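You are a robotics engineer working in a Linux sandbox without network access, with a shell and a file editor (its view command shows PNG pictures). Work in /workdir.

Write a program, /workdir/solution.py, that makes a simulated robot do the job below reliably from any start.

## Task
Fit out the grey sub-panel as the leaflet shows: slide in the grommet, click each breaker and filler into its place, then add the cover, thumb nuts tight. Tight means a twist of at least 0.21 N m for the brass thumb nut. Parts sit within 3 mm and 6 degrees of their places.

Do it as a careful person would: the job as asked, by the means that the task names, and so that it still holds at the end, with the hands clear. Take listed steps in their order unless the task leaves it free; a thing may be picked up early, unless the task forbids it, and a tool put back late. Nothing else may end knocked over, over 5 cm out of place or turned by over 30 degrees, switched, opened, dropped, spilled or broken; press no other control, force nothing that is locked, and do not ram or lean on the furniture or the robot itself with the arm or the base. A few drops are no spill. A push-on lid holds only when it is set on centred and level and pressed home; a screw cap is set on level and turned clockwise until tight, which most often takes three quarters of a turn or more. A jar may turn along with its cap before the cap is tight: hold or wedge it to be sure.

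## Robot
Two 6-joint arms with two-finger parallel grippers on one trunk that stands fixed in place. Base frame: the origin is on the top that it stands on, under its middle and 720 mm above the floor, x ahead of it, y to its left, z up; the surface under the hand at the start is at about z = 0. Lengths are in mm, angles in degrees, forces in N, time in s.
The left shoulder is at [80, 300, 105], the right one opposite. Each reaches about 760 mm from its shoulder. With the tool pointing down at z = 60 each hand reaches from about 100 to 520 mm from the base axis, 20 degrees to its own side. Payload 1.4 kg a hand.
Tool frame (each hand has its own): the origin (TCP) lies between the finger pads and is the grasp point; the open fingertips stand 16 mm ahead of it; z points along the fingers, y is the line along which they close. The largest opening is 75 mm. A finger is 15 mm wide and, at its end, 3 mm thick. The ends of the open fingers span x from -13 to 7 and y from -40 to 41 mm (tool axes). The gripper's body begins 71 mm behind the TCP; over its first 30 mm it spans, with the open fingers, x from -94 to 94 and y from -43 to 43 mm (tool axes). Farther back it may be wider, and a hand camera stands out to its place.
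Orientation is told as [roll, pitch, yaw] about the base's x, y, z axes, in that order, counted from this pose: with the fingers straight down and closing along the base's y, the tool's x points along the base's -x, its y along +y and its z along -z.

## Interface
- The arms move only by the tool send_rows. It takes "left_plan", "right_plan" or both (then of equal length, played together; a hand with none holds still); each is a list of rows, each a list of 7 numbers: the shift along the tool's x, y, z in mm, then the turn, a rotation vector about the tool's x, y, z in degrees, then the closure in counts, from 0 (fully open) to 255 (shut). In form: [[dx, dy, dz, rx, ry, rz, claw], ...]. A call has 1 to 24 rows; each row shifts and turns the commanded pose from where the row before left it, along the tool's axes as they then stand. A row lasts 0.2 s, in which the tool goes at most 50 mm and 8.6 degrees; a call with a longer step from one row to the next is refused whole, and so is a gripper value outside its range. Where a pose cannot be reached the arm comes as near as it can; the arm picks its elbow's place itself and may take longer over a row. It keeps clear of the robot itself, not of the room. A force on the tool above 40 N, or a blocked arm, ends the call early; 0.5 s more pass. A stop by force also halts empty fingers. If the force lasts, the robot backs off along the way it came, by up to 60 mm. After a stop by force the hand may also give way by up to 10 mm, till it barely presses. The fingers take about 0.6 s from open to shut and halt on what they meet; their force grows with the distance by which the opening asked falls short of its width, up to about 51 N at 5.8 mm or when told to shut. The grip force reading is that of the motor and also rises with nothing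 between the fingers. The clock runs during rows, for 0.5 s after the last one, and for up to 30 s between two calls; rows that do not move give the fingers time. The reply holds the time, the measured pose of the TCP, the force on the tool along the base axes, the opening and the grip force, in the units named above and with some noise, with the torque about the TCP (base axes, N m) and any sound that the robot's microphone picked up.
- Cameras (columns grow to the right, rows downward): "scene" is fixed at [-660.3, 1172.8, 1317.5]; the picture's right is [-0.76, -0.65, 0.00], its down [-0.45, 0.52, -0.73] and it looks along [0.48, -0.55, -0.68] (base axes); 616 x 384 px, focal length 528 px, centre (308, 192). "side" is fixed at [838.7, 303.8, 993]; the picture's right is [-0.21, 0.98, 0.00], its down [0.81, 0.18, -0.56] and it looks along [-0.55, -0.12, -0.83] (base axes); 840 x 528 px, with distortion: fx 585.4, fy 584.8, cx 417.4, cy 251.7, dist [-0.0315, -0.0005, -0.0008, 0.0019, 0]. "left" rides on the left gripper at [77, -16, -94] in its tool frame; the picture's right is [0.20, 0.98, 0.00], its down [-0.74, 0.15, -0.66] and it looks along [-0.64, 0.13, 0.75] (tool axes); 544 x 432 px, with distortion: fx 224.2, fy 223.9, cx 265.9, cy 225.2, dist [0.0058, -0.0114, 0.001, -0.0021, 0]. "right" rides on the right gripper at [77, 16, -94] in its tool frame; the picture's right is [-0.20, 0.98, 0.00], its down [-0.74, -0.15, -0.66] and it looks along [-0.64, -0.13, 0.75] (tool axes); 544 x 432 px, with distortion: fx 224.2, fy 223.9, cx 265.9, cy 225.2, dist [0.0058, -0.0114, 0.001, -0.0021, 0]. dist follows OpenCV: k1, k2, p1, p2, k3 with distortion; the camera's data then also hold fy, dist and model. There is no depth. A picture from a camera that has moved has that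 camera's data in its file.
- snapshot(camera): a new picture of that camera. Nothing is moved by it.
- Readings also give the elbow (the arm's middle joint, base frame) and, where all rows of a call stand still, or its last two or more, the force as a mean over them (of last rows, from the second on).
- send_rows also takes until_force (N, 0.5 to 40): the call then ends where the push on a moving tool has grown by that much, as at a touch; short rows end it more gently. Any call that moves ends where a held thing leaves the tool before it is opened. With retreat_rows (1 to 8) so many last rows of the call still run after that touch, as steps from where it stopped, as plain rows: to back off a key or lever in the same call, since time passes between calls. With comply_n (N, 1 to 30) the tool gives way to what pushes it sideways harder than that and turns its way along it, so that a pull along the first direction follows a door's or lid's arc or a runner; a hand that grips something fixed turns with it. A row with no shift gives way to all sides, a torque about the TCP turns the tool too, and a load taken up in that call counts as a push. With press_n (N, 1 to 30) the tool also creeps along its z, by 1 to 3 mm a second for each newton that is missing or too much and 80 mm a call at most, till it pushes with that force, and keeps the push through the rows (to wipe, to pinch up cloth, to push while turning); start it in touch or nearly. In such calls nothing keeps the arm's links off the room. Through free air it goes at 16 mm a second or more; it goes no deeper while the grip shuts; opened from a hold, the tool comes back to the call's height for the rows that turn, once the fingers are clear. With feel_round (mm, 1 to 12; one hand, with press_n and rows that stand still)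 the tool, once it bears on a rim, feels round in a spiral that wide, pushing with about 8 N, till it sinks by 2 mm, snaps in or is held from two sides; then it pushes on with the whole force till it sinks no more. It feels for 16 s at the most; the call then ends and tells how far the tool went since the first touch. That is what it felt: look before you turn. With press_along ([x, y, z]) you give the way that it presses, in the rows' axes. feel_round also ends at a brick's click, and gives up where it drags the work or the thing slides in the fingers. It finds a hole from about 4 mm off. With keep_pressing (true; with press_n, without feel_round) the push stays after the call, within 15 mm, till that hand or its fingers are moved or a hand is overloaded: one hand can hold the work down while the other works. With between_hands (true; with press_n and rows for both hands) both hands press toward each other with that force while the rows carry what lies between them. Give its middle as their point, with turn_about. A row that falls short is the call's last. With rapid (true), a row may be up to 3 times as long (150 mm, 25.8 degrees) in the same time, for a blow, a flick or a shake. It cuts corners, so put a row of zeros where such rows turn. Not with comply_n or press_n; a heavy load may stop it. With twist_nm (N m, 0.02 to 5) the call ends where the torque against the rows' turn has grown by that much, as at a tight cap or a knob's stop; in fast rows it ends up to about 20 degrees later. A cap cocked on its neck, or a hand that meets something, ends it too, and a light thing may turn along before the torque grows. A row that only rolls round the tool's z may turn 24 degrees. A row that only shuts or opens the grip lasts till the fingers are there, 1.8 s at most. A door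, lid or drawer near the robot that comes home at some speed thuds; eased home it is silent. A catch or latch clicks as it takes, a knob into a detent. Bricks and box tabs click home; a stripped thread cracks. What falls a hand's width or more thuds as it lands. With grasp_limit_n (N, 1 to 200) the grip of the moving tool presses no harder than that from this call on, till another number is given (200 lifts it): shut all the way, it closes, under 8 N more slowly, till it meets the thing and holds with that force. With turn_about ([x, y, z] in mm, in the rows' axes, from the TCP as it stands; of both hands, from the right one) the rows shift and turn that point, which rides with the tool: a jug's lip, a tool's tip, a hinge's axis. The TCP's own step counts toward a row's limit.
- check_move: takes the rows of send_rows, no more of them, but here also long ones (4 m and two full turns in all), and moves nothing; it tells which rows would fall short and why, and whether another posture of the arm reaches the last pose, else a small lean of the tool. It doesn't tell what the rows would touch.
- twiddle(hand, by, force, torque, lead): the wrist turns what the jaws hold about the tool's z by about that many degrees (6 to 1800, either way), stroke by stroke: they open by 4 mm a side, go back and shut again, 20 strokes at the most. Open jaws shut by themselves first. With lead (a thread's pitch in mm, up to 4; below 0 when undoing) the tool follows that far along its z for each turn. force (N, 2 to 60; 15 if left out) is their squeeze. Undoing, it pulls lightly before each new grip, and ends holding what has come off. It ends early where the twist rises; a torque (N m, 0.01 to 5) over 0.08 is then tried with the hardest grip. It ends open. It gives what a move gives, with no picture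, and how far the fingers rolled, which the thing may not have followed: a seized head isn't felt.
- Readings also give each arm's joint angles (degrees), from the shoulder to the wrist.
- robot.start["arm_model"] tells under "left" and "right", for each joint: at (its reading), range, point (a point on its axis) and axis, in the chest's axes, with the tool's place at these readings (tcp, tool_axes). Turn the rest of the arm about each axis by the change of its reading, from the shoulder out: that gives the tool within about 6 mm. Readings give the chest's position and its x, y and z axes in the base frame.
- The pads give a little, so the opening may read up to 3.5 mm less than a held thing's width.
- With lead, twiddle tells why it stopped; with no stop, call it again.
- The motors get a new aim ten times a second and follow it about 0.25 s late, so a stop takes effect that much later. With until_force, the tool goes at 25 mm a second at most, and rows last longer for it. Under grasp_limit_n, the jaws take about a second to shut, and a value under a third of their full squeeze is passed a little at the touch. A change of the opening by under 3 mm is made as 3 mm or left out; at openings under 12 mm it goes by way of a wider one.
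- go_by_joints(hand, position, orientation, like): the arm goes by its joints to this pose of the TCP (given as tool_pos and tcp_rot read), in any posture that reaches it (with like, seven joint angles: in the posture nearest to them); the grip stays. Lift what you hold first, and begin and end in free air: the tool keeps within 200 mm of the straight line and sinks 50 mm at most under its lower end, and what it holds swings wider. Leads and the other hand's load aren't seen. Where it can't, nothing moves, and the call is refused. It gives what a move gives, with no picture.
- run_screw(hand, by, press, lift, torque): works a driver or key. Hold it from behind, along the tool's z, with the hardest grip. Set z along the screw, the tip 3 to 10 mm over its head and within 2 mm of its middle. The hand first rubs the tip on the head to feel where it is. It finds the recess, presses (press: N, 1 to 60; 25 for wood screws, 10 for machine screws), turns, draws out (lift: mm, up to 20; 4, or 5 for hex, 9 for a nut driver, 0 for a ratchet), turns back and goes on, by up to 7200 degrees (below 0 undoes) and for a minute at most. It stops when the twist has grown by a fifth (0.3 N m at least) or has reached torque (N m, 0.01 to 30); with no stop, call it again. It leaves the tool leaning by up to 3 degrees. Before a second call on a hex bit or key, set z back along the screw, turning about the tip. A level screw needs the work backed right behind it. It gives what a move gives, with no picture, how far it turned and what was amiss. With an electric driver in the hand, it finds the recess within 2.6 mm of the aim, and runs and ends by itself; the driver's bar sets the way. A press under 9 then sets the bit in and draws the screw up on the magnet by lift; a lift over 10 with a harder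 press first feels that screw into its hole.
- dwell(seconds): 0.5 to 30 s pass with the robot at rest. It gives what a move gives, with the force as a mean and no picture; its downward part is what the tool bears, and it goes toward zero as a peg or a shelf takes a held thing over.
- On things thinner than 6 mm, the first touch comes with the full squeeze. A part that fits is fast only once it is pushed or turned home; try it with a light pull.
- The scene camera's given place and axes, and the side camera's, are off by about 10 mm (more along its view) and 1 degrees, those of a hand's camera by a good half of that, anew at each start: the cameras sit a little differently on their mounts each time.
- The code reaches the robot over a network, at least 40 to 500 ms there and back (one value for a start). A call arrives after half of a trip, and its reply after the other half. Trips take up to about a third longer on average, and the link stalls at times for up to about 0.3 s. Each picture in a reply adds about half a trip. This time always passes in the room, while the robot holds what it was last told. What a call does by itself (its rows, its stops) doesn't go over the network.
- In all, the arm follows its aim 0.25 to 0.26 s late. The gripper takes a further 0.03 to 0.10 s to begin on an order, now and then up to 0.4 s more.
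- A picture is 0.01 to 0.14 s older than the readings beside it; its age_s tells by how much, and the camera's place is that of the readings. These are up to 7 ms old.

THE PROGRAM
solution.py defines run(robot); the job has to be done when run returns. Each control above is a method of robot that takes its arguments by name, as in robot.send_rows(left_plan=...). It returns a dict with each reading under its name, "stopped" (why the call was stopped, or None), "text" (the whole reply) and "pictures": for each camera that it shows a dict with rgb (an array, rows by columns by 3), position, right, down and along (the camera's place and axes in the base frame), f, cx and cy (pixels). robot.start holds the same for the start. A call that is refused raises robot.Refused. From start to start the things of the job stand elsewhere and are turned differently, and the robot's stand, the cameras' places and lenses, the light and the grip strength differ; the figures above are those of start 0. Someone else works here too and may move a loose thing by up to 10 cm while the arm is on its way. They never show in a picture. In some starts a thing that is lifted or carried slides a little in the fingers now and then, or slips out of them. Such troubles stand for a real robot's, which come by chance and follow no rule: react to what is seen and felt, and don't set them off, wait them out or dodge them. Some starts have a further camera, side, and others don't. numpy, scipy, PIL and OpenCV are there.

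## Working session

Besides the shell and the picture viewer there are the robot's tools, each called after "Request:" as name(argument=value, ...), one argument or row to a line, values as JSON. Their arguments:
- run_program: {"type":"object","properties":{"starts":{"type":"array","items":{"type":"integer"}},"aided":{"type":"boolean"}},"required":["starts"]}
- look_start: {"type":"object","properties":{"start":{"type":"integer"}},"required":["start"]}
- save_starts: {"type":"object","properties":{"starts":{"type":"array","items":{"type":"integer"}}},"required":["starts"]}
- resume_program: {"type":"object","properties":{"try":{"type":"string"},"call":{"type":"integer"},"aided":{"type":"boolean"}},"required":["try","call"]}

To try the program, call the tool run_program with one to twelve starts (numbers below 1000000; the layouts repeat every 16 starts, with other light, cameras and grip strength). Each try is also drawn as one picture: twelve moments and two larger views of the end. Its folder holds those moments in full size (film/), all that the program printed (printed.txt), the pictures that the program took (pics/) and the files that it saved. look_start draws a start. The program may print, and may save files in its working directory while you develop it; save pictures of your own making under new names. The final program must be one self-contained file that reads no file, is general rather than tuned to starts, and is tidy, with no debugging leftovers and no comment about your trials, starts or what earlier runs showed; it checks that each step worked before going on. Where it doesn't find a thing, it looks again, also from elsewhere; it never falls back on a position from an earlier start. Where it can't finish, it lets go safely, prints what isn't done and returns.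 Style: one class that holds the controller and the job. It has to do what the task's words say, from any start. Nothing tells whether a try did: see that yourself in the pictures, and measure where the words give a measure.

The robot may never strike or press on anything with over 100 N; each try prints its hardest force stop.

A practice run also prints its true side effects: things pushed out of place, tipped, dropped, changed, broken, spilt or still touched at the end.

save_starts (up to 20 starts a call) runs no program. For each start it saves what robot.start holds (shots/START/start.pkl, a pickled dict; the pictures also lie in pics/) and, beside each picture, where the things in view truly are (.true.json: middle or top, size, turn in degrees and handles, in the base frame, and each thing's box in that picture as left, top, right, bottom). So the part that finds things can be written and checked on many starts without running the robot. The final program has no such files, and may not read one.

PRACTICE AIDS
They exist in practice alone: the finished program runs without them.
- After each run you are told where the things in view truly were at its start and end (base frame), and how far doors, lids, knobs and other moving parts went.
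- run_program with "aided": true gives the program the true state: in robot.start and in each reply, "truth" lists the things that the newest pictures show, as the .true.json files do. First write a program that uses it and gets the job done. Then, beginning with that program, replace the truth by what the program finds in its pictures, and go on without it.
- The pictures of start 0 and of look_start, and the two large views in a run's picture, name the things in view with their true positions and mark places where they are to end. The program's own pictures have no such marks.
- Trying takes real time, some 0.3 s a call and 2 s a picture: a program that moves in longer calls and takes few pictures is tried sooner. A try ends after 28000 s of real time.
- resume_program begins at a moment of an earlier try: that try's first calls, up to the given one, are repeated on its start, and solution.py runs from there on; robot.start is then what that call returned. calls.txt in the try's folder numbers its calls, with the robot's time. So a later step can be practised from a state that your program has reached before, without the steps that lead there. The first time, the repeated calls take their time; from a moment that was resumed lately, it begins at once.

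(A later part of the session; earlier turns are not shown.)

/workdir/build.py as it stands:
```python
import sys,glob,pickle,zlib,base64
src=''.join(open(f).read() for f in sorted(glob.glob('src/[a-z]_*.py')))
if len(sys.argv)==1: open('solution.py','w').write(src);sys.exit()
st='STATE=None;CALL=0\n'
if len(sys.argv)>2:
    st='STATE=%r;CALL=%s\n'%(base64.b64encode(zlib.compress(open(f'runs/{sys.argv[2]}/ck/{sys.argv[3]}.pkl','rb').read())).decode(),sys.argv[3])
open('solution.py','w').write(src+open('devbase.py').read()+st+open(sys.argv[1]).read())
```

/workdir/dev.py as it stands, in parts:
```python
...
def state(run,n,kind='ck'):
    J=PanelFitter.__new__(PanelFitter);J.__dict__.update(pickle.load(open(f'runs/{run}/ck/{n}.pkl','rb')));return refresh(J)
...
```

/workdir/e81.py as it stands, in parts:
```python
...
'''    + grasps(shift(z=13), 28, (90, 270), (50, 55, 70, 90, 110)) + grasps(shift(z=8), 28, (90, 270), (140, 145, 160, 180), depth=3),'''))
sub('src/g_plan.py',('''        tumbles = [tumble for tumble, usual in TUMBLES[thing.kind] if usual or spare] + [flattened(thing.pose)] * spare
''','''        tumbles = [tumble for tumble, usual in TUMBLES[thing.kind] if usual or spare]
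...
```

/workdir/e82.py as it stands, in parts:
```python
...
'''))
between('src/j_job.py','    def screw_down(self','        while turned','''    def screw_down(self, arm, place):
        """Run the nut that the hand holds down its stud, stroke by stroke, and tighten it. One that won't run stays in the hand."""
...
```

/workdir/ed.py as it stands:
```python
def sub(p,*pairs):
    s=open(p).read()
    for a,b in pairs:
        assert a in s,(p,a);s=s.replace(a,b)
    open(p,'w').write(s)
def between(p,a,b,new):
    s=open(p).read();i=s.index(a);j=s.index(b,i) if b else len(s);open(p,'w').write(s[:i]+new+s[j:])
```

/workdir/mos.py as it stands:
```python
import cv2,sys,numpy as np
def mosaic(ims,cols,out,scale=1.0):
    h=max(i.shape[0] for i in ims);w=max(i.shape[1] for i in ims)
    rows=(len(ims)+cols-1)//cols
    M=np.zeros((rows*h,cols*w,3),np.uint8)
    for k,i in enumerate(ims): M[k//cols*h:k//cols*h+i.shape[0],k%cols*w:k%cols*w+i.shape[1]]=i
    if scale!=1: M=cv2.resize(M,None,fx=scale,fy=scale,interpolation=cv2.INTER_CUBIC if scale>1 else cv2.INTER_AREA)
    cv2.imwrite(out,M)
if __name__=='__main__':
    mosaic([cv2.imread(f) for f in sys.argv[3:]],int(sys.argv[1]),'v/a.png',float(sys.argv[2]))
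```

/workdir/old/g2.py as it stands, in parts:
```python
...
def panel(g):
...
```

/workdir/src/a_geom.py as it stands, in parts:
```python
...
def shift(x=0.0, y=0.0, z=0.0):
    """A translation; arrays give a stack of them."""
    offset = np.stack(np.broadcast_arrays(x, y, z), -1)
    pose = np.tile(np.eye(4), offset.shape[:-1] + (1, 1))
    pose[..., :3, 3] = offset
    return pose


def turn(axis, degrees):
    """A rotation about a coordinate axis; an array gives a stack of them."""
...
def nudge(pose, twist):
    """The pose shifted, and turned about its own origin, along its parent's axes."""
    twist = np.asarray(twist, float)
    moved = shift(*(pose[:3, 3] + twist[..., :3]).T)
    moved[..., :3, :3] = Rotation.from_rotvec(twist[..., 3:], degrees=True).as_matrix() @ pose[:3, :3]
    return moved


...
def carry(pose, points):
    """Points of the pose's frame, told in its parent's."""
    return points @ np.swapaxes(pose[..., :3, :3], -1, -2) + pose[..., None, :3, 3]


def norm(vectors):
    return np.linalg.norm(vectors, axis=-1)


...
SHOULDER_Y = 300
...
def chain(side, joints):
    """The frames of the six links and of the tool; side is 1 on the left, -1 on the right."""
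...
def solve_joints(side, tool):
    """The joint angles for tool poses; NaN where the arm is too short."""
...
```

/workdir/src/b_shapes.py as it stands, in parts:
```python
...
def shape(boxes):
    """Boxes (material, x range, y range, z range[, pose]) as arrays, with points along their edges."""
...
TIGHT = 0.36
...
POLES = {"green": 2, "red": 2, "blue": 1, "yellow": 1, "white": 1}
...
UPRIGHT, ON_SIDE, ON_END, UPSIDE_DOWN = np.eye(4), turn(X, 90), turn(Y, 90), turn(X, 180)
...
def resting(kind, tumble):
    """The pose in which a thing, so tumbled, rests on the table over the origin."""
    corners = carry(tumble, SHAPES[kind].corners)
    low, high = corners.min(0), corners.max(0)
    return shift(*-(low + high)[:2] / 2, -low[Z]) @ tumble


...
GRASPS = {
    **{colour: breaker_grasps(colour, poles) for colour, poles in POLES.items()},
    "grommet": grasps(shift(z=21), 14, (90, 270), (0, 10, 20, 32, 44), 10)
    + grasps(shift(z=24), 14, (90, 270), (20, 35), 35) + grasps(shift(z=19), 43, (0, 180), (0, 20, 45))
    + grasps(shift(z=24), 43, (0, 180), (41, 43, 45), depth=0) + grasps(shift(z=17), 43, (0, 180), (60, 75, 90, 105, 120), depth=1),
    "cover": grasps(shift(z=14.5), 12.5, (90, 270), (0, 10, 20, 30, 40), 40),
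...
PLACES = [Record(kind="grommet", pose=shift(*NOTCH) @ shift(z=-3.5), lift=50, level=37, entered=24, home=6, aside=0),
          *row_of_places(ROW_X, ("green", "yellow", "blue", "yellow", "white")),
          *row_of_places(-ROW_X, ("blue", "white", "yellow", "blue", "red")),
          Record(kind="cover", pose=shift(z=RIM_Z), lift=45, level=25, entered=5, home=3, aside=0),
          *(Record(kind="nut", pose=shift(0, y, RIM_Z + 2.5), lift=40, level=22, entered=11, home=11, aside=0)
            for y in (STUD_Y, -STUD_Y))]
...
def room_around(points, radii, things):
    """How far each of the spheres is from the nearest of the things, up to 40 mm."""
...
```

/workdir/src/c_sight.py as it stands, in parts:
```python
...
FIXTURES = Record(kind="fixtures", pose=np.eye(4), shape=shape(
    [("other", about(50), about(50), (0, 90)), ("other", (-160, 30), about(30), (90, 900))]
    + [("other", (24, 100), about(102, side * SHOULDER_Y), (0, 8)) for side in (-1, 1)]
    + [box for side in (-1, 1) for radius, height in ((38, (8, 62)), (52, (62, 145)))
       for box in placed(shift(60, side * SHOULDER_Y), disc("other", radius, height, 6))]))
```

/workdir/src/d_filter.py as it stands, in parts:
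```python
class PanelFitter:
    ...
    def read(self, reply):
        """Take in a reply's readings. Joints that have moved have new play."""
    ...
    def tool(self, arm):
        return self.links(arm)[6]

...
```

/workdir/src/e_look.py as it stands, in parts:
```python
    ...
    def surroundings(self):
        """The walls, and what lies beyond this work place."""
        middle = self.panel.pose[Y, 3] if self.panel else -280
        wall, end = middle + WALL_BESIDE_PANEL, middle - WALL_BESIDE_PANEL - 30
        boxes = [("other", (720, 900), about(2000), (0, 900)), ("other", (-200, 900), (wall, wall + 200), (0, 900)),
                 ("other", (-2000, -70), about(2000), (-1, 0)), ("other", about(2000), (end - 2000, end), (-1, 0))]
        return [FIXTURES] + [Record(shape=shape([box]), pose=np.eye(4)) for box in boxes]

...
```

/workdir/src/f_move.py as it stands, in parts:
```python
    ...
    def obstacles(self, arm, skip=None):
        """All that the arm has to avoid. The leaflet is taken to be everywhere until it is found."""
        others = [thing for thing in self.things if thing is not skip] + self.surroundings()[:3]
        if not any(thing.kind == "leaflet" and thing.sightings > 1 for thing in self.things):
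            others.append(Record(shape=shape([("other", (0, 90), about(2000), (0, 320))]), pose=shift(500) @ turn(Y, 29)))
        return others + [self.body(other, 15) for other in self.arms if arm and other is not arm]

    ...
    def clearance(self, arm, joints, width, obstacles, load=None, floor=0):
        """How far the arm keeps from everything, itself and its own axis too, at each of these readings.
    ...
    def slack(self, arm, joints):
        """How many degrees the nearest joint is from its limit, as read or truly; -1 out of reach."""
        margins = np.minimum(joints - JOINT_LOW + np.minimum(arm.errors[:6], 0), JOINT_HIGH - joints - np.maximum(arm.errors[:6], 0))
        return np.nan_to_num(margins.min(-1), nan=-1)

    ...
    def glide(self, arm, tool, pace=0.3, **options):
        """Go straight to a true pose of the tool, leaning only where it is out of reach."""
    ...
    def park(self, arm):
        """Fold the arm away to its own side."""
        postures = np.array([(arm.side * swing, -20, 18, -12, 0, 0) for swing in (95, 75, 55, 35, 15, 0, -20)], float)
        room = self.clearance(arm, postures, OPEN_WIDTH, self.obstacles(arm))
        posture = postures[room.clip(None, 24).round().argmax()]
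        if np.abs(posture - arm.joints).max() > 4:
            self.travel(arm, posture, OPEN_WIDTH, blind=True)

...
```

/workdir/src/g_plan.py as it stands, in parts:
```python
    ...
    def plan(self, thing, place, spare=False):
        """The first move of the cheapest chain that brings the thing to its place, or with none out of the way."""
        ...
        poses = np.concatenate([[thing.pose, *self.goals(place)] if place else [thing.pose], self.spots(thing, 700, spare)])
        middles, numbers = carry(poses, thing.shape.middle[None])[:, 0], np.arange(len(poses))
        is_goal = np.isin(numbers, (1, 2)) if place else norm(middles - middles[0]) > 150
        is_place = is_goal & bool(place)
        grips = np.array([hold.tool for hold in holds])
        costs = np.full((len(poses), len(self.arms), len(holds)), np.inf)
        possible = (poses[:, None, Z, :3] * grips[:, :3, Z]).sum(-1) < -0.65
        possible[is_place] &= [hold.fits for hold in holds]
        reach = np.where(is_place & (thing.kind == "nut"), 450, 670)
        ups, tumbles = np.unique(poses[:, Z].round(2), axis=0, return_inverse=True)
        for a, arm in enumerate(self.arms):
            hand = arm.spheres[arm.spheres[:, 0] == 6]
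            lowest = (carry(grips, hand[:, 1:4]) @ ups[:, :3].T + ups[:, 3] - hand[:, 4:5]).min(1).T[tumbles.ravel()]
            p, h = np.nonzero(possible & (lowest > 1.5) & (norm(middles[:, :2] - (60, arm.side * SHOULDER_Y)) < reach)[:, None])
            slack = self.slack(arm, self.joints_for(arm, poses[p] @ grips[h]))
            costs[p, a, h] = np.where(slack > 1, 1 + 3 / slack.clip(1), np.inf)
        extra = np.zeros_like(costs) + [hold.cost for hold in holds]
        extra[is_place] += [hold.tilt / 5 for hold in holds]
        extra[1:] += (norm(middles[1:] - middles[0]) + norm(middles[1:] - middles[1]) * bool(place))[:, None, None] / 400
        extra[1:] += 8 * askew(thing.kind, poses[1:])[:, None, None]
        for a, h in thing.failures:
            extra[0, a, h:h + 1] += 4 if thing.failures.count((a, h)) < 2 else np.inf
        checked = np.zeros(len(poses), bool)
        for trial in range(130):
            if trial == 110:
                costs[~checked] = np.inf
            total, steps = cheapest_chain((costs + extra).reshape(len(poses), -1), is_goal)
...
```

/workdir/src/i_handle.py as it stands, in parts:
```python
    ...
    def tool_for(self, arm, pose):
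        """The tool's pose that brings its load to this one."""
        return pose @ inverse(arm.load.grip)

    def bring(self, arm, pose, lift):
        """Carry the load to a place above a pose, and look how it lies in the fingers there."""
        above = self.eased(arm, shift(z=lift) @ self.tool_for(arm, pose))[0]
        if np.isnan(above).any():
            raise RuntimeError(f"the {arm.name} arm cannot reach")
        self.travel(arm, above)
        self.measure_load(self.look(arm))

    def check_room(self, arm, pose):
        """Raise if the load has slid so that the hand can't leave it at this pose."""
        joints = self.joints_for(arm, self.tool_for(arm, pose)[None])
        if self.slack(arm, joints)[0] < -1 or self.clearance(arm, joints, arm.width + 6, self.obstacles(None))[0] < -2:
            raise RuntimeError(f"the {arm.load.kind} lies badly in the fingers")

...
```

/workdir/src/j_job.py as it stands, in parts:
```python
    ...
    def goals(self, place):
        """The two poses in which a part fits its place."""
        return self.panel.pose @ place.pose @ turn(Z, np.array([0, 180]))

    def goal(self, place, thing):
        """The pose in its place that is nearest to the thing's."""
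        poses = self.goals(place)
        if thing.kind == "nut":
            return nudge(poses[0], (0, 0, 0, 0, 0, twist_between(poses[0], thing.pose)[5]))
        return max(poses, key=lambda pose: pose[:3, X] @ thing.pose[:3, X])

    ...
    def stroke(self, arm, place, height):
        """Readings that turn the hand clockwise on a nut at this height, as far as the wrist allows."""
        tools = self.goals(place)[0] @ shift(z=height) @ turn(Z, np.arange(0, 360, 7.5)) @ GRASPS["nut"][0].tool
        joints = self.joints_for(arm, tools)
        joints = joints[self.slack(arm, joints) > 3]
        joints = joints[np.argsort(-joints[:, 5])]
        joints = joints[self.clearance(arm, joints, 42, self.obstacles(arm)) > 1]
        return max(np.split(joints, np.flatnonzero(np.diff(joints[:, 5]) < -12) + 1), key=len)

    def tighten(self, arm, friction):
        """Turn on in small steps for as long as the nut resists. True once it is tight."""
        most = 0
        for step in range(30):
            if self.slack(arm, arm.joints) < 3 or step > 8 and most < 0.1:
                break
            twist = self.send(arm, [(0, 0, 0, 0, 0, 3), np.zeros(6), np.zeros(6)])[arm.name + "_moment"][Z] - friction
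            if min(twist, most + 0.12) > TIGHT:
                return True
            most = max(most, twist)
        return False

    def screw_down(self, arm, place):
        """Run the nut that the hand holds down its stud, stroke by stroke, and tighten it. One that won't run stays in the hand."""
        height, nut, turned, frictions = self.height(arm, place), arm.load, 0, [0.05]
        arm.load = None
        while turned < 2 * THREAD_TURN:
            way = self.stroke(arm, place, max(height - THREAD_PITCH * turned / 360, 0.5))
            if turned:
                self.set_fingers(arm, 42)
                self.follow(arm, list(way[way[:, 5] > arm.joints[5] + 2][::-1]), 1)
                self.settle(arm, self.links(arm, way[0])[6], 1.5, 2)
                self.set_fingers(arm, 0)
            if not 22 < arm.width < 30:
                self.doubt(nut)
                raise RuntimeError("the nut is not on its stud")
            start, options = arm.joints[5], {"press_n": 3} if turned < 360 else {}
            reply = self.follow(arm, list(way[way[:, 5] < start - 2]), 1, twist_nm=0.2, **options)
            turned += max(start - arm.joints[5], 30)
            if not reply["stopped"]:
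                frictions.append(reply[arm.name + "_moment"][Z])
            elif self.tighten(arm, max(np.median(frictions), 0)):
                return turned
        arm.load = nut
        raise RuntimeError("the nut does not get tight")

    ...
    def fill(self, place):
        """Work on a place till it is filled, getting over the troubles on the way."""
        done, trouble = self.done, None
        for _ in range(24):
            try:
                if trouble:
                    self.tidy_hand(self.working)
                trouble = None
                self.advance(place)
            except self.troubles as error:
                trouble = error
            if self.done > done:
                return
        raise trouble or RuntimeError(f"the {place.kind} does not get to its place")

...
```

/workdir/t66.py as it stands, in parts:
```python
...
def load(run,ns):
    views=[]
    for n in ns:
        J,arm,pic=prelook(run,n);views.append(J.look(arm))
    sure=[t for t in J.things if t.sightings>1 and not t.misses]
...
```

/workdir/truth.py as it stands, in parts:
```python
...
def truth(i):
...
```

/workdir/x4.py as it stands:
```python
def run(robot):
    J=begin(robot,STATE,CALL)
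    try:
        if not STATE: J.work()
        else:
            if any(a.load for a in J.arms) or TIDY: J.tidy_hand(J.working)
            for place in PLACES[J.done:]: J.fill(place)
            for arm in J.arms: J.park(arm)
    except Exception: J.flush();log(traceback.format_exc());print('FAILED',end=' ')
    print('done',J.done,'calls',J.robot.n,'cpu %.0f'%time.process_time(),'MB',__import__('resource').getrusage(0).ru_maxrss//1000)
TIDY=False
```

View /workdir/v/a.png

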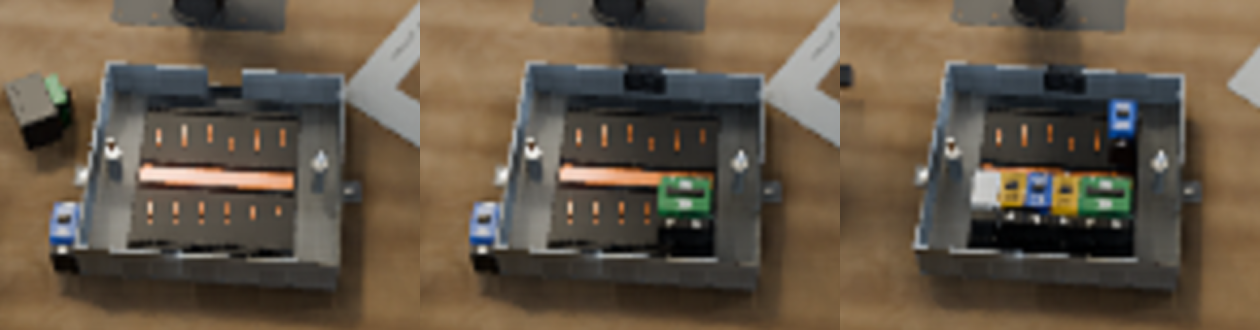

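View /workdir/runs/037_start1017/film.png

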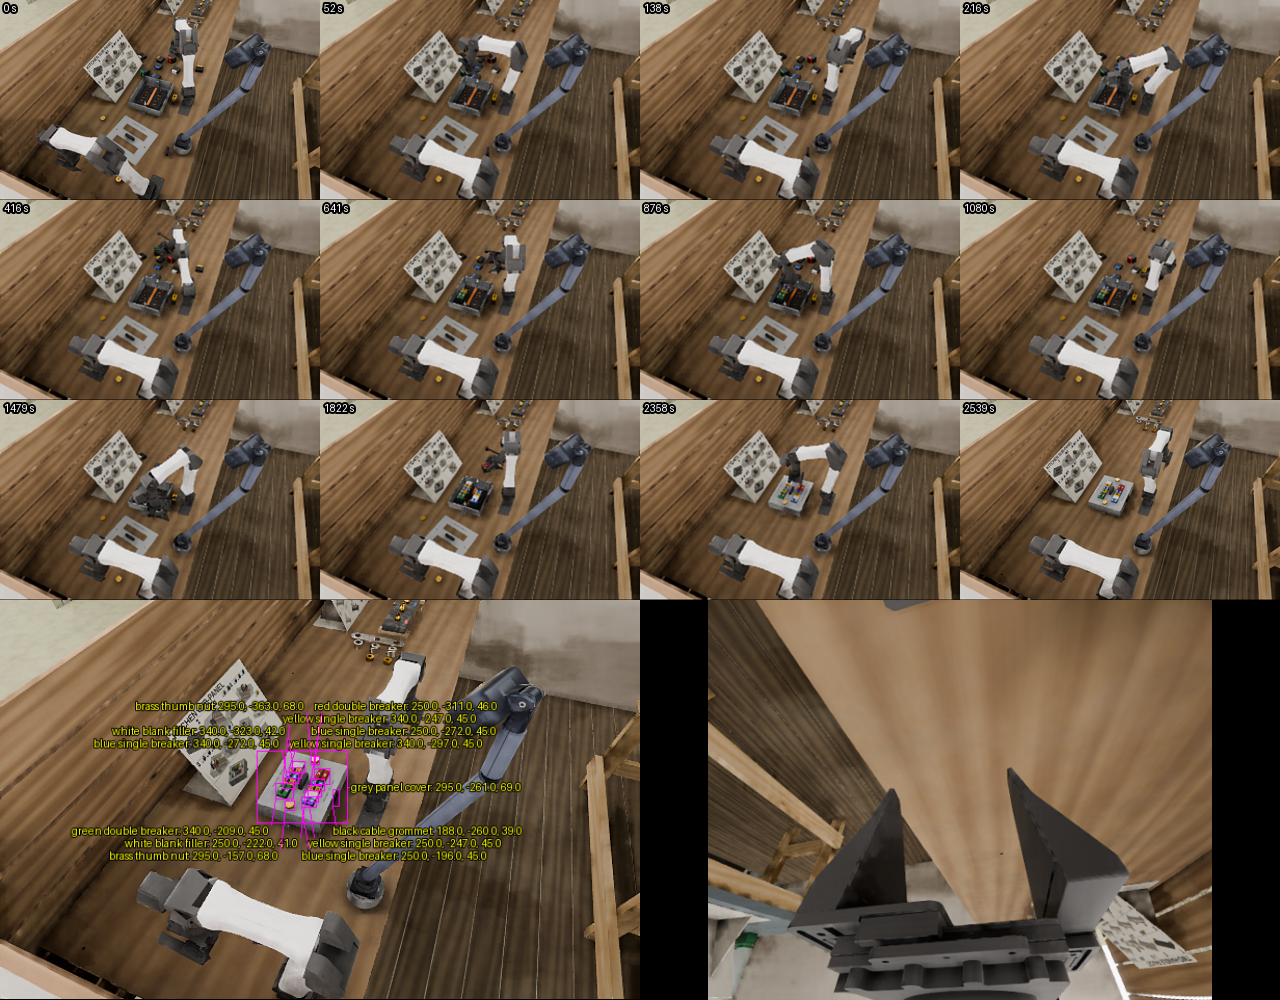

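```bash
cd /workdir && grep -l "in PLACES" t*.py e*.py | xargs wc -l; cat truth.py; ls -t t*.py | head -3; for f in $(grep -l "in PLACES" t*.py | sort -V | tail -1); do echo "== $f"; cat $f; done; rm -rf runs/030_* runs/031_* runs/032_* runs/033_*; du -sh runs
```

```text
  12 t31.py
   5 t35.py
  17 total
import json,pickle
def truth(i):
    T={}
    for c in ['scene','side','left','right']:
        try:
          for t in json.load(open(f'shots/{i}/pics/000_{c}.true.json'))['things']:
            T[(t['name'],tuple(t['centre']))]=t
        except FileNotFoundError: pass
    return [t for k,t in sorted(T.items())]
t96.py
t89.py
t95.py
== t35.py
from t31 import *
for s,xy in [(4,(159,-288)),(4,(436,-71)),(7,(161,-313)),(9,(62,67)),(9,(143,-279)),(11,(147,299)),(5,(168,-404)),(2,(374,201))]:
    J=surveyed(s,s==9);t=min(J.things,key=lambda t:norm(carry(t.pose,t.shape.middle[None])[0,:2]-xy))
    pl=[p for p in PLACES if p.kind==t.kind][0];t0=time.time();m=J.plan(t,J.goal(pl),pl.lift,pl.level,True);h=None;print(m and (m.arm.name,m.hold.tilt,m.hold.width))
    print(s,t.kind,xy,m and round(m.cost),h and (h.arm.name,h.start[:3,3].round(),h.start[:3,2],(h.pose-t.pose)[:2,3].round(),round(h.room,1)),carry(t.pose,t.shape.middle[None])[0],'%.1fs'%(time.time()-t0))
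12G	runs
```

```bash
cd /workdir && cat t31.py; cat dat.py | head -30; ls shots | tr '\n' ' '; export OMP_NUM_THREADS=1; python3 - <<'E'
from truth import truth
import numpy as np
PY={1:-160,12:-160,2:340,10:340,4:-60,5:-260,9:-260,11:-260,6:40}
print(truth(0)[0])
for s in range(16):
    py=PY.get(s,140)
    print(s,py,' '.join('%s(%d,%d%s)'%(t['name'].split()[0][:2],t['centre'][0],t['centre'][1]-py,'u' if t['tilt']<45 and 'e' in t['name'].split()[-1][-2:] and 'leaf' not in t['name'] else '') for t in truth(s) if 'dome' not in t['name']))
E
```

```text
from dev import *
def surveyed(s):
    d=sorted(glob.glob(f'runs/011_start{s}/ck/*.pkl'),key=lambda f:int(f.split('/')[-1][:-4]))
    return state(f'011_start{s}',d[-1].split('/')[-1][:-4])
if __name__=='__main__':
  for s in map(int,sys.argv[1:]):
    J=surveyed(s);o=[]
    for t in [t for t in J.things if t.kind not in("panel","leaflet")]:
        pl=[p for p in PLACES if p.kind==t.kind][0];t0=time.time();m=J.plan(t,pl);sp=''
        if not m: m=J.plan(t,pl,True);sp='*'
        o.append('%s:%s'%(t.kind[:3],'%.0f'%m.cost+sp if m else 'NONE%s'%carry(t.pose,t.shape.middle[None])[0,:2].round()))
    print(s,len(J.things),J.panel.pose[:2,3].round(),' '.join(o),'%.1fs'%(time.time()-t0),flush=True)
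import pickle,glob,cv2,numpy as np
from mos import mosaic
def data(s): return pickle.load(open(sorted(glob.glob(f'runs/00[56]_start{s}/data.pkl'))[-1],'rb'))
S=[0,1,2,5,6,9,10,11,12]
if __name__=='__main__':
    ims=[]
    for s in S:
        D=data(s)[0]
        for i in (4,11): 
            im=D[i]['rgb'][:340,:,::-1].copy();cv2.putText(im,f'{s}:{i}',(2,330),0,.8,(0,255,255),2);ims.append(im)
    mosaic(ims,4,'v/a.png',.8)
0 1 10 11 12 13 14 15 2 3 4 5 6 7 8 9 {'name': 'black cable grommet', 'centre': [161.0, 609.0, 17.0], 'size': [44.0, 14.0, 34.0], 'yaw': 90.0, 'tilt': 0, 'foot_top_z': [0.0, 34.0]}
0 140 bl(161,469u) bl(115,-14) bl(400,-326) bl(514,-298) br(509,265) br(536,349) gr(449,29) gr(289,281u) le(609,1) re(234,-508) wh(133,-266) wh(286,-411) ye(127,-151) ye(276,-254) ye(396,-175)
1 -160 bl(187,155u) bl(288,-298) bl(386,-192) bl(530,-359) br(189,462) br(369,143) gr(109,-314) gr(364,293u) re(480,-197) wh(389,-282) wh(457,-472) ye(180,-455) ye(186,-196) ye(463,72)
2 340 bl(421,414u) bl(341,-257) bl(374,-139u) bl(419,-361) br(259,515) br(333,459) gr(229,-188) gr(134,280u) le(604,-99) re(-3,-190) wh(212,-385) wh(216,-284) ye(76,-424) ye(297,-397) ye(431,-238)
3 140 bl(71,360u) bl(135,-308) bl(187,-447) bl(298,-453) br(153,471) br(331,515) gr(247,-223) gr(351,315u) le(619,-14) re(124,-199) wh(385,-289) wh(465,-42) ye(289,-331) ye(436,-128) ye(451,-430)
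4 -60 bl(354,432u) bl(159,-228) bl(307,-333) bl(328,-223) br(425,457) br(459,217) gr(210,-328) gr(293,280u) le(604,-25) re(412,-237) wh(316,-459) wh(436,-11) ye(115,58) ye(414,-402) ye(453,-119)
5 -260 bl(299,529u) bl(42,-252) bl(168,-144) bl(200,-508) br(104,184) br(463,498) gr(337,-478) gr(327,322u) le(620,-11) re(517,-290) wh(194,-371) wh(393,-172) ye(218,-275) ye(327,-385) ye(388,-288)
6 40 bl(246,506u) bl(81,-192) bl(110,-48) bl(430,-428) br(440,508) br(456,161) gr(436,-93) gr(394,343u) le(619,0) re(496,-267) wh(230,-446) wh(244,-252) ye(346,-322) ye(372,-212) ye(460,2)
7 140 bl(127,310u) bl(107,-22) bl(161,-453) bl(437,-36) br(277,496) br(341,591) gr(432,-341) gr(355,300u) le(609,32) re(437,-169) wh(265,-224) wh(398,-455) ye(16,-258) ye(108,-210) ye(232,-328)
8 140 bl(372,504u) bl(126,-102) bl(311,-246) bl(442,-500) br(118,495) br(470,152) gr(434,-289) gr(276,317u) le(619,0) re(424,-183) wh(108,-217) wh(261,-347) ye(143,-352) ye(333,-486) ye(466,-34)
9 -260 bl(62,327u) bl(100,-237) bl(341,-175) bl(365,-285) br(239,548) br(507,269) gr(434,-178) gr(293,324u) re(298,-392) wh(228,-298) wh(535,-355) ye(67,-380) ye(143,-19u) ye(388,-374)
10 340 bl(111,334u) bl(155,-357) bl(462,15) bl(516,-289) br(99,216) br(270,481) gr(360,-235) gr(317,295u) le(619,0) re(108,-196) wh(287,-471) wh(456,-118) ye(271,-213) ye(353,-378) ye(468,-387)
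11 -260 bl(420,524u) bl(153,-200) bl(264,-421) bl(528,-299) br(147,559) br(294,537) gr(473,-134) gr(285,318u) re(392,-328u) wh(303,-286) wh(358,-411) ye(94,-329) ye(323,-509) ye(446,-234)
12 -160 bl(305,451u) bl(139,-463) bl(298,-321) bl(461,-143) br(294,536) br(487,501) gr(508,-377) gr(314,280u) le(619,0) re(421,-277) wh(254,-216) wh(296,-409) ye(128,43) ye(149,-50) ye(171,-333)
13 140 bl(319,555u) bl(238,-502) bl(461,-200) bl(466,-33) br(385,144) br(406,451) gr(105,-41) gr(310,285u) le(620,-4) re(462,-338) wh(352,-207) wh(374,-441) ye(66,-286) ye(171,-233) ye(340,-337)
14 140 bl(503,492u) bl(133,-229) bl(141,-87) bl(430,-445) br(340,484) br(563,362) gr(471,-191) gr(274,309u) le(621,2) re(283,-330) wh(211,-477) wh(380,-323) ye(355,-211) ye(455,-62) ye(470,-297)
15 140 bl(110,375u) bl(189,-514) bl(334,-422) bl(506,-281) br(53,368) br(267,527) gr(307,-315) gr(457,406u) le(622,10) re(303,-214) wh(46,-252) wh(75,-37) ye(227,-418) ye(409,-248) ye(450,-115)
```

```bash
cd /workdir && ls runs | tr '\n' ' '; cat > t97.py <<'E'
from dev import *
import traceback,os
class Mock(PanelFitter):
    def send(s,arm,rows,**o):
        T=chain(arm.side,arm.joints)[6]
        for r in np.array(rows,float): T=T@nudge(np.eye(4),r)
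        q=solve_joints(arm.side,T);assert np.isfinite(q).all();arm.joints=q
        arm.width=max(75*(1-arm.claw/255),s.gripw if arm.claw==255 else 0)
        if arm.load: arm.load.pose=s.tool(arm)@arm.load.grip
        return {'stopped':None}
    def look(s,arm): return None
    def glance(s,arm): return None
    def track(s,*a): return None
    def measure_load(s,v): return True
    def relax(s,arm): pass
    def search(s,k):
        for t in s.things: t.misses=0
        s.losses=[]
    def check_place(s,*a): pass
    def press(s,arm,*a): s.glide(arm,shift(z=-4)@s.tool(arm))
    def take(s,m):
        s.gripw=m.hold.width;s.n+=1;s.cur=m.thing;super().take(m)
    def shove(s,m):
        s.gripw=0;s.ev.append('shove %s %s room %.1f'%(m.thing.kind,s.at(m.thing),m.room));super().shove(m)
    def at(s,t): return carry(t.pose,t.shape.middle[None])[0].round().astype(int)
    def enter(s,arm,place,goal):
        aside=shift(*s.panel.pose[:3,Y]*place.aside);s.bring(arm,aside@goal,place.lift);s.check_room(arm,s.goal(place,arm.load))
        s.glide(arm,aside@shift(z=place.level+4)@s.tool_for(arm,s.goal(place,arm.load)));s.glide(arm,s.tool_for(arm,s.goal(place,arm.load)))
    def screw_down(s,arm,place):
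        arm.load=None
        for h in (8,.5):
            w=s.stroke(arm,place,h)
            if np.ptp(w[:,5])<90: s.ev.append('short stroke %.0f'%np.ptp(w[:,5]))
    def advance(s,place):
        pre=pickle.dumps({k:v for k,v in s.__dict__.items() if k not in('robot',)})
        try: return super().advance(place)
        except s.troubles as e:
            s.ev.append('ERR%d %s %s'%(s.done,e,[tuple(map(int,s.at(t))) for t in s.things if t.kind==place.kind] if 'no way' in str(e) else s.at(s.cur)))
            open('mc/%d_%d.pkl'%(s.seed,len(s.ev)),'wb').write(pre);s.nerr+=1
            if s.nerr>5: raise KeyError
            raise
def layout(seed):
    r=np.random.default_rng(seed);runs=sorted(d[5:] for d in glob.glob('runs/*') if os.path.exists(d+'/ck') and 'CK' in open(d+'/log.txt').read() and 'advance 0 grommet missing []' in open(d+'/log.txt').read())
    run=r.choice(runs);n=re.search(r'CK (\d+) advance 0 grommet missing \[\]',open(f'runs/{run}/log.txt').read())[1]
    J=state(run,n);J.__class__=Mock;J.troubles=(RuntimeError,ValueError);J.ev=[];J.n=J.nerr=0;J.gripw=0;J.seed=seed;J.run=run
    P=J.panel.pose;loose=[t for t in J.things if t.kind in GRASPS];J.things=[t for t in J.things if t.kind not in GRASPS]
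    for t in sorted(loose,key=lambda t:-t.shape.radius):
        for k in range(3000):
            if t.kind in POLES: x,y=r.uniform((0,-515),(535,75));tum=UPRIGHT if r.random()<.05 else ON_SIDE
            elif t.kind=='cover': x,y=r.uniform((130,275),(460,410));tum=UPRIGHT
            else: x,y=r.uniform((50,140),(565,590));tum=UPRIGHT
            if norm(np.array([x-150,y]))>590: continue
            pose=shift(x+P[X,3]-295,y+P[Y,3])@turn(Z,r.uniform(0,360))@resting(t.kind,tum);pts=carry(pose,t.shape.footprint)
            mid=pose[:2,3]
            if min(norm(mid-(60,sd*300)) for sd in(-1,1))<(83 if t.kind!='cover' else 200) or min(norm(mid-(60,sd*300)) for sd in(-1,1))>590: continue
            if room_around(pts,0,[o for o in J.things if o is not J.panel]+J.surroundings()[1:3]).min()>22 and room_around(pts,0,[J.panel,FIXTURES]).min()>8: break
        t.pose=pose;J.things.append(t)
    return J
if __name__=='__main__':
  os.makedirs('mc',exist_ok=True)
  for seed in range(int(sys.argv[1]),int(sys.argv[2])):
    J=layout(seed);t0=time.time()
    try:
        for p in PLACES: J.fill(p)
        for a in J.arms: J.park(a)
    except (KeyError,RuntimeError) as e: J.ev.append('GIVE UP')
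    except Exception: J.ev.append(traceback.format_exc())
    print(seed,J.run,'py %.0f'%J.panel.pose[Y,3],'done',J.done,'takes',J.n,'%.0fs'%(time.time()-t0),'; '.join(J.ev),flush=True)
E
export OMP_NUM_THREADS=1 OPENBLAS_NUM_THREADS=1; (timeout 550 python3 t97.py 0 20 > o0.txt 2>&1 &) ; timeout 550 python3 t97.py 100 120 > o1.txt 2>&1; cut -c1-400 o0.txt o1.txt
```

```text
034_start6 035_start144 035_start145 035_start146 035_start147 035_start148 035_start149 035_start151 035_start152 036_start150 036_start153 036_start154 036_start155 036_start156 036_start157 036_start166 036_start172 037_start1008 037_start1009 037_start1010 037_start1011 037_start1012 037_start1013 037_start1014 037_start1015 037_start1017 037_start1019 037_start1020 037_start1022 0 036_start166 py 45 done 14 takes 31 26s short stroke 37; short stroke 52
1 036_start156 py -165 done 14 takes 35 17s short stroke 30; short stroke 37
2 036_start166 py 45 done 14 takes 32 31s short stroke 37; short stroke 52
3 036_start166 py 45 done 14 takes 33 36s short stroke 37; short stroke 52
4 036_start166 py 45 done 14 takes 32 29s short stroke 37; short stroke 52
5 036_start157 py 142 done 14 takes 32 24s 
6 036_start156 py -165 done 14 takes 31 17s short stroke 30; short stroke 37
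7 036_start172 py -165 done 14 takes 36 21s 
8 036_start166 py 45 done 14 takes 32 24s short stroke 37; short stroke 52
9 036_start154 py 336 done 14 takes 31 21s 
10 036_start166 py 45 done 14 takes 34 26s short stroke 37; short stroke 52
11 036_start150 py 44 done 14 takes 32 25s short stroke 45; short stroke 52
12 036_start157 py 142 done 14 takes 28 21s 
13 036_start172 py -165 done 14 takes 32 18s 
14 036_start153 py -266 done 14 takes 28 14s 
15 036_start172 py -165 done 14 takes 30 19s short stroke 30; short stroke 37
16 036_start156 py -165 done 14 takes 32 24s 
100 036_start166 py 45 done 14 takes 29 20s 
101 036_start154 py 336 done 14 takes 30 24s 
102 036_start156 py -165 done 14 takes 32 17s 
103 036_start156 py -165 done 14 takes 32 23s 
104 036_start157 py 142 done 14 takes 32 31s 
105 036_start153 py -266 done 14 takes 29 14s 
106 036_start156 py -165 done 14 takes 31 22s short stroke 30; short stroke 37
107 036_start150 py 44 done 14 takes 33 23s 
108 036_start150 py 44 done 14 takes 32 27s short stroke 45; short stroke 52
109 036_start156 py -165 done 14 takes 29 20s 
110 036_start157 py 142 done 14 takes 31 23s 
111 036_start156 py -165 done 14 takes 32 16s short stroke 30; short stroke 37
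112 036_start153 py -266 done 14 takes 28 14s 
113 036_start154 py 336 done 14 takes 29 19s 
114 036_start153 py -266 done 14 takes 30 17s 
115 036_start157 py 142 done 14 takes 32 23s 
116 036_start153 py -266 done 14 takes 28 14s 
117 036_start150 py 44 done 14 takes 32 24s short stroke 45; short stroke 52
118 036_start154 py 336 done 14 takes 33 24s 
119 036_start154 py 336 done 14 takes 28 20s 
```

```bash
cd /workdir; pkill -f t97.py; export OMP_NUM_THREADS=1 OPENBLAS_NUM_THREADS=1; cat > t98.py <<'E'
from dev import *
import os
for d in sorted(glob.glob('runs/03[456]*')):
    L=open(d+'/log.txt').read();m=re.findall(r'CK (\d+) advance 1[23] nut',L)
    if not m: continue
    J=state(d[5:],m[0]);o=[]
    for pl in PLACES[-2:]:
        p=J.goals(pl)[0][:2,3]
        for a in J.arms:
            dist=norm(p-(60,a.side*300))
            if dist<470:
                J.body=lambda *a:FIXTURES
                try: s=[round(np.ptp(J.stroke(a,pl,h)[:,5])) for h in (9,.5)]
                except Exception as e: s='x'
                o.append('%s %.0f %s'%(a.name[0],dist,s))
    print(d[5:],J.panel.pose[:2,3].round(),' | '.join(o),re.findall(r'SCREWED (\d+)',L))
J=state('036_start166',m0:=re.findall(r'CK (\d+) advance 12 nut',open('runs/036_start166/log.txt').read())[0]);J.body=lambda *a:FIXTURES
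r=np.random.default_rng(0);a=J.arms[1];out=[]
for k in range(200):
    a.errors[:6]=r.normal(size=6)*3
    try: out.append(round(np.ptp(J.stroke(a,PLACES[-1],9)[:,5])))
    except Exception: out.append(-1)
print(np.percentile(out,[0,2,5,10,25,50,75,100]))
E
python3 t98.py
```

```text
036_start150 [293.  45.] l 277 [215, 215] | r 337 [211, 211] | l 429 [45, 52] ['1999']
036_start153 [ 279. -266.] r 260 [214, 214] | r 227 [211, 211] ['1992', '1966']
036_start154 [298. 335.] l 277 [207, 207] | l 246 [221, 221] ['1999', '2006']
036_start155 [ 289. -260.] r 270 [215, 215] | r 237 [212, 212] ['1995', '1977']
036_start156 [ 290. -165.] r 333 [210, 210] | l 430 [30, 37] | r 231 [211, 211] ['2018', '1998']
036_start157 [285. 143.] l 231 [212, 212] | r 408 [80, 213] | l 345 [211, 211] ['1964']
036_start166 [293.  45.] l 277 [215, 215] | r 338 [211, 211] | l 429 [37, 52] ['2019', '2230']
036_start172 [ 291. -165.] r 333 [210, 210] | l 431 [30, 37] | r 231 [211, 211] ['2003', '1976']
[-1. -1.  0.  8. 23. 37. 37. 38.]
```

```bash
cd /workdir && export OMP_NUM_THREADS=1 OPENBLAS_NUM_THREADS=1 && python3 - <<'E'
from ed import *
sub('src/g_plan.py',
("""        reach = np.where(is_place & (thing.kind == "nut"), 450, 670)\n""",""),
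("(60, arm.side * SHOULDER_Y)) < reach)[:, None])","(60, arm.side * SHOULDER_Y)) < 670)[:, None])"),
("""            costs[p, a, h] = np.where(slack > 1, 1 + 3 / slack.clip(1), np.inf)
""","""            costs[p, a, h] = np.where(slack > 1, 1 + 3 / slack.clip(1), np.inf)
            if place and place.kind == "nut" and len(self.stroke(arm, place, 9)) < 5:
                costs[is_place, a] = np.inf
"""))
sub('src/j_job.py',
("self.clearance(arm, joints, 42, self.obstacles(arm)) > 1]","self.clearance(arm, joints, 42, [self.panel]) > 1]"),
("""            if min(twist, most + 0.12) > TIGHT:
""","""            if min(twist, most + 0.12) > TIGHT:
                print(f"A nut is tight, at {twist:.2f} N m.")
"""),
("                return turned\n","                return\n"),
("""                trouble = error
""","""                trouble = error
                print(f"Trouble: {trouble}.")
"""))
E
cat > t99.py <<'E'
from dev import *
for run in ('036_start166','036_start156','036_start157'):
  for n in re.findall(r'CK (\d+) advance 1[23] nut',open(f'runs/{run}/log.txt').read())[:4]:
    J=state(run,n);pl=PLACES[J.done];ts=[t for t in J.things if t.kind=='nut']
    print(run,n,[len(J.stroke(a,pl,9)) for a in J.arms],[(m.arm.name,bool(m.last),round(m.cost)) for t in ts if (m:=J.plan(t,pl))])
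E
python3 t99.py; (timeout 500 python3 t97.py 17 35 > o0.txt 2>&1 &) ; timeout 500 python3 t97.py 120 138 > o1.txt 2>&1; sleep 20; cat o0.txt o1.txt | sed 's/short stroke/ss/g' | cut -c1-300 | grep -v "done 14 takes .. [0-9]*s *\(ss [3-8].;* *\)*$"; cat o0.txt o1.txt | wc -l
```

```text
036_start166 1155 [0, 32] [('left', True, 9), ('left', True, 10)]
036_start166 1168 [0, 32] [('left', True, 10)]
036_start166 1219 [0, 32] [('left', True, 10)]
036_start166 1336 [31, 6] []
036_start156 781 [31, 5] [('left', True, 11), ('left', True, 11)]
036_start156 796 [31, 5] [('left', True, 11)]
036_start156 916 [32, 0] [('left', False, 20)]
036_start156 935 [32, 0] [('right', True, 9)]
036_start157 828 [0, 32] [('left', True, 9), ('left', True, 9)]
036_start157 842 [0, 32] [('left', True, 9)]
036_start157 1009 [12, 31] []
036_start157 1088 [12, 31] []
34
```

```bash
cd /workdir; pkill -f t97.py; grep -n "len(self.stroke\|Trouble:\|A nut is tight" src/*.py | cut -c1-140; python3 build.py x4.py && python3 -c "import ast;ast.parse(open('solution.py').read());print('ok')"
```

```text
src/g_plan.py:62:            if place and place.kind == "nut" and len(self.stroke(arm, place, 9)) < 5:
src/j_job.py:87:                print(f"A nut is tight, at {twist:.2f} N m.")
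src/j_job.py:199:                print(f"Trouble: {trouble}.")
ok
```

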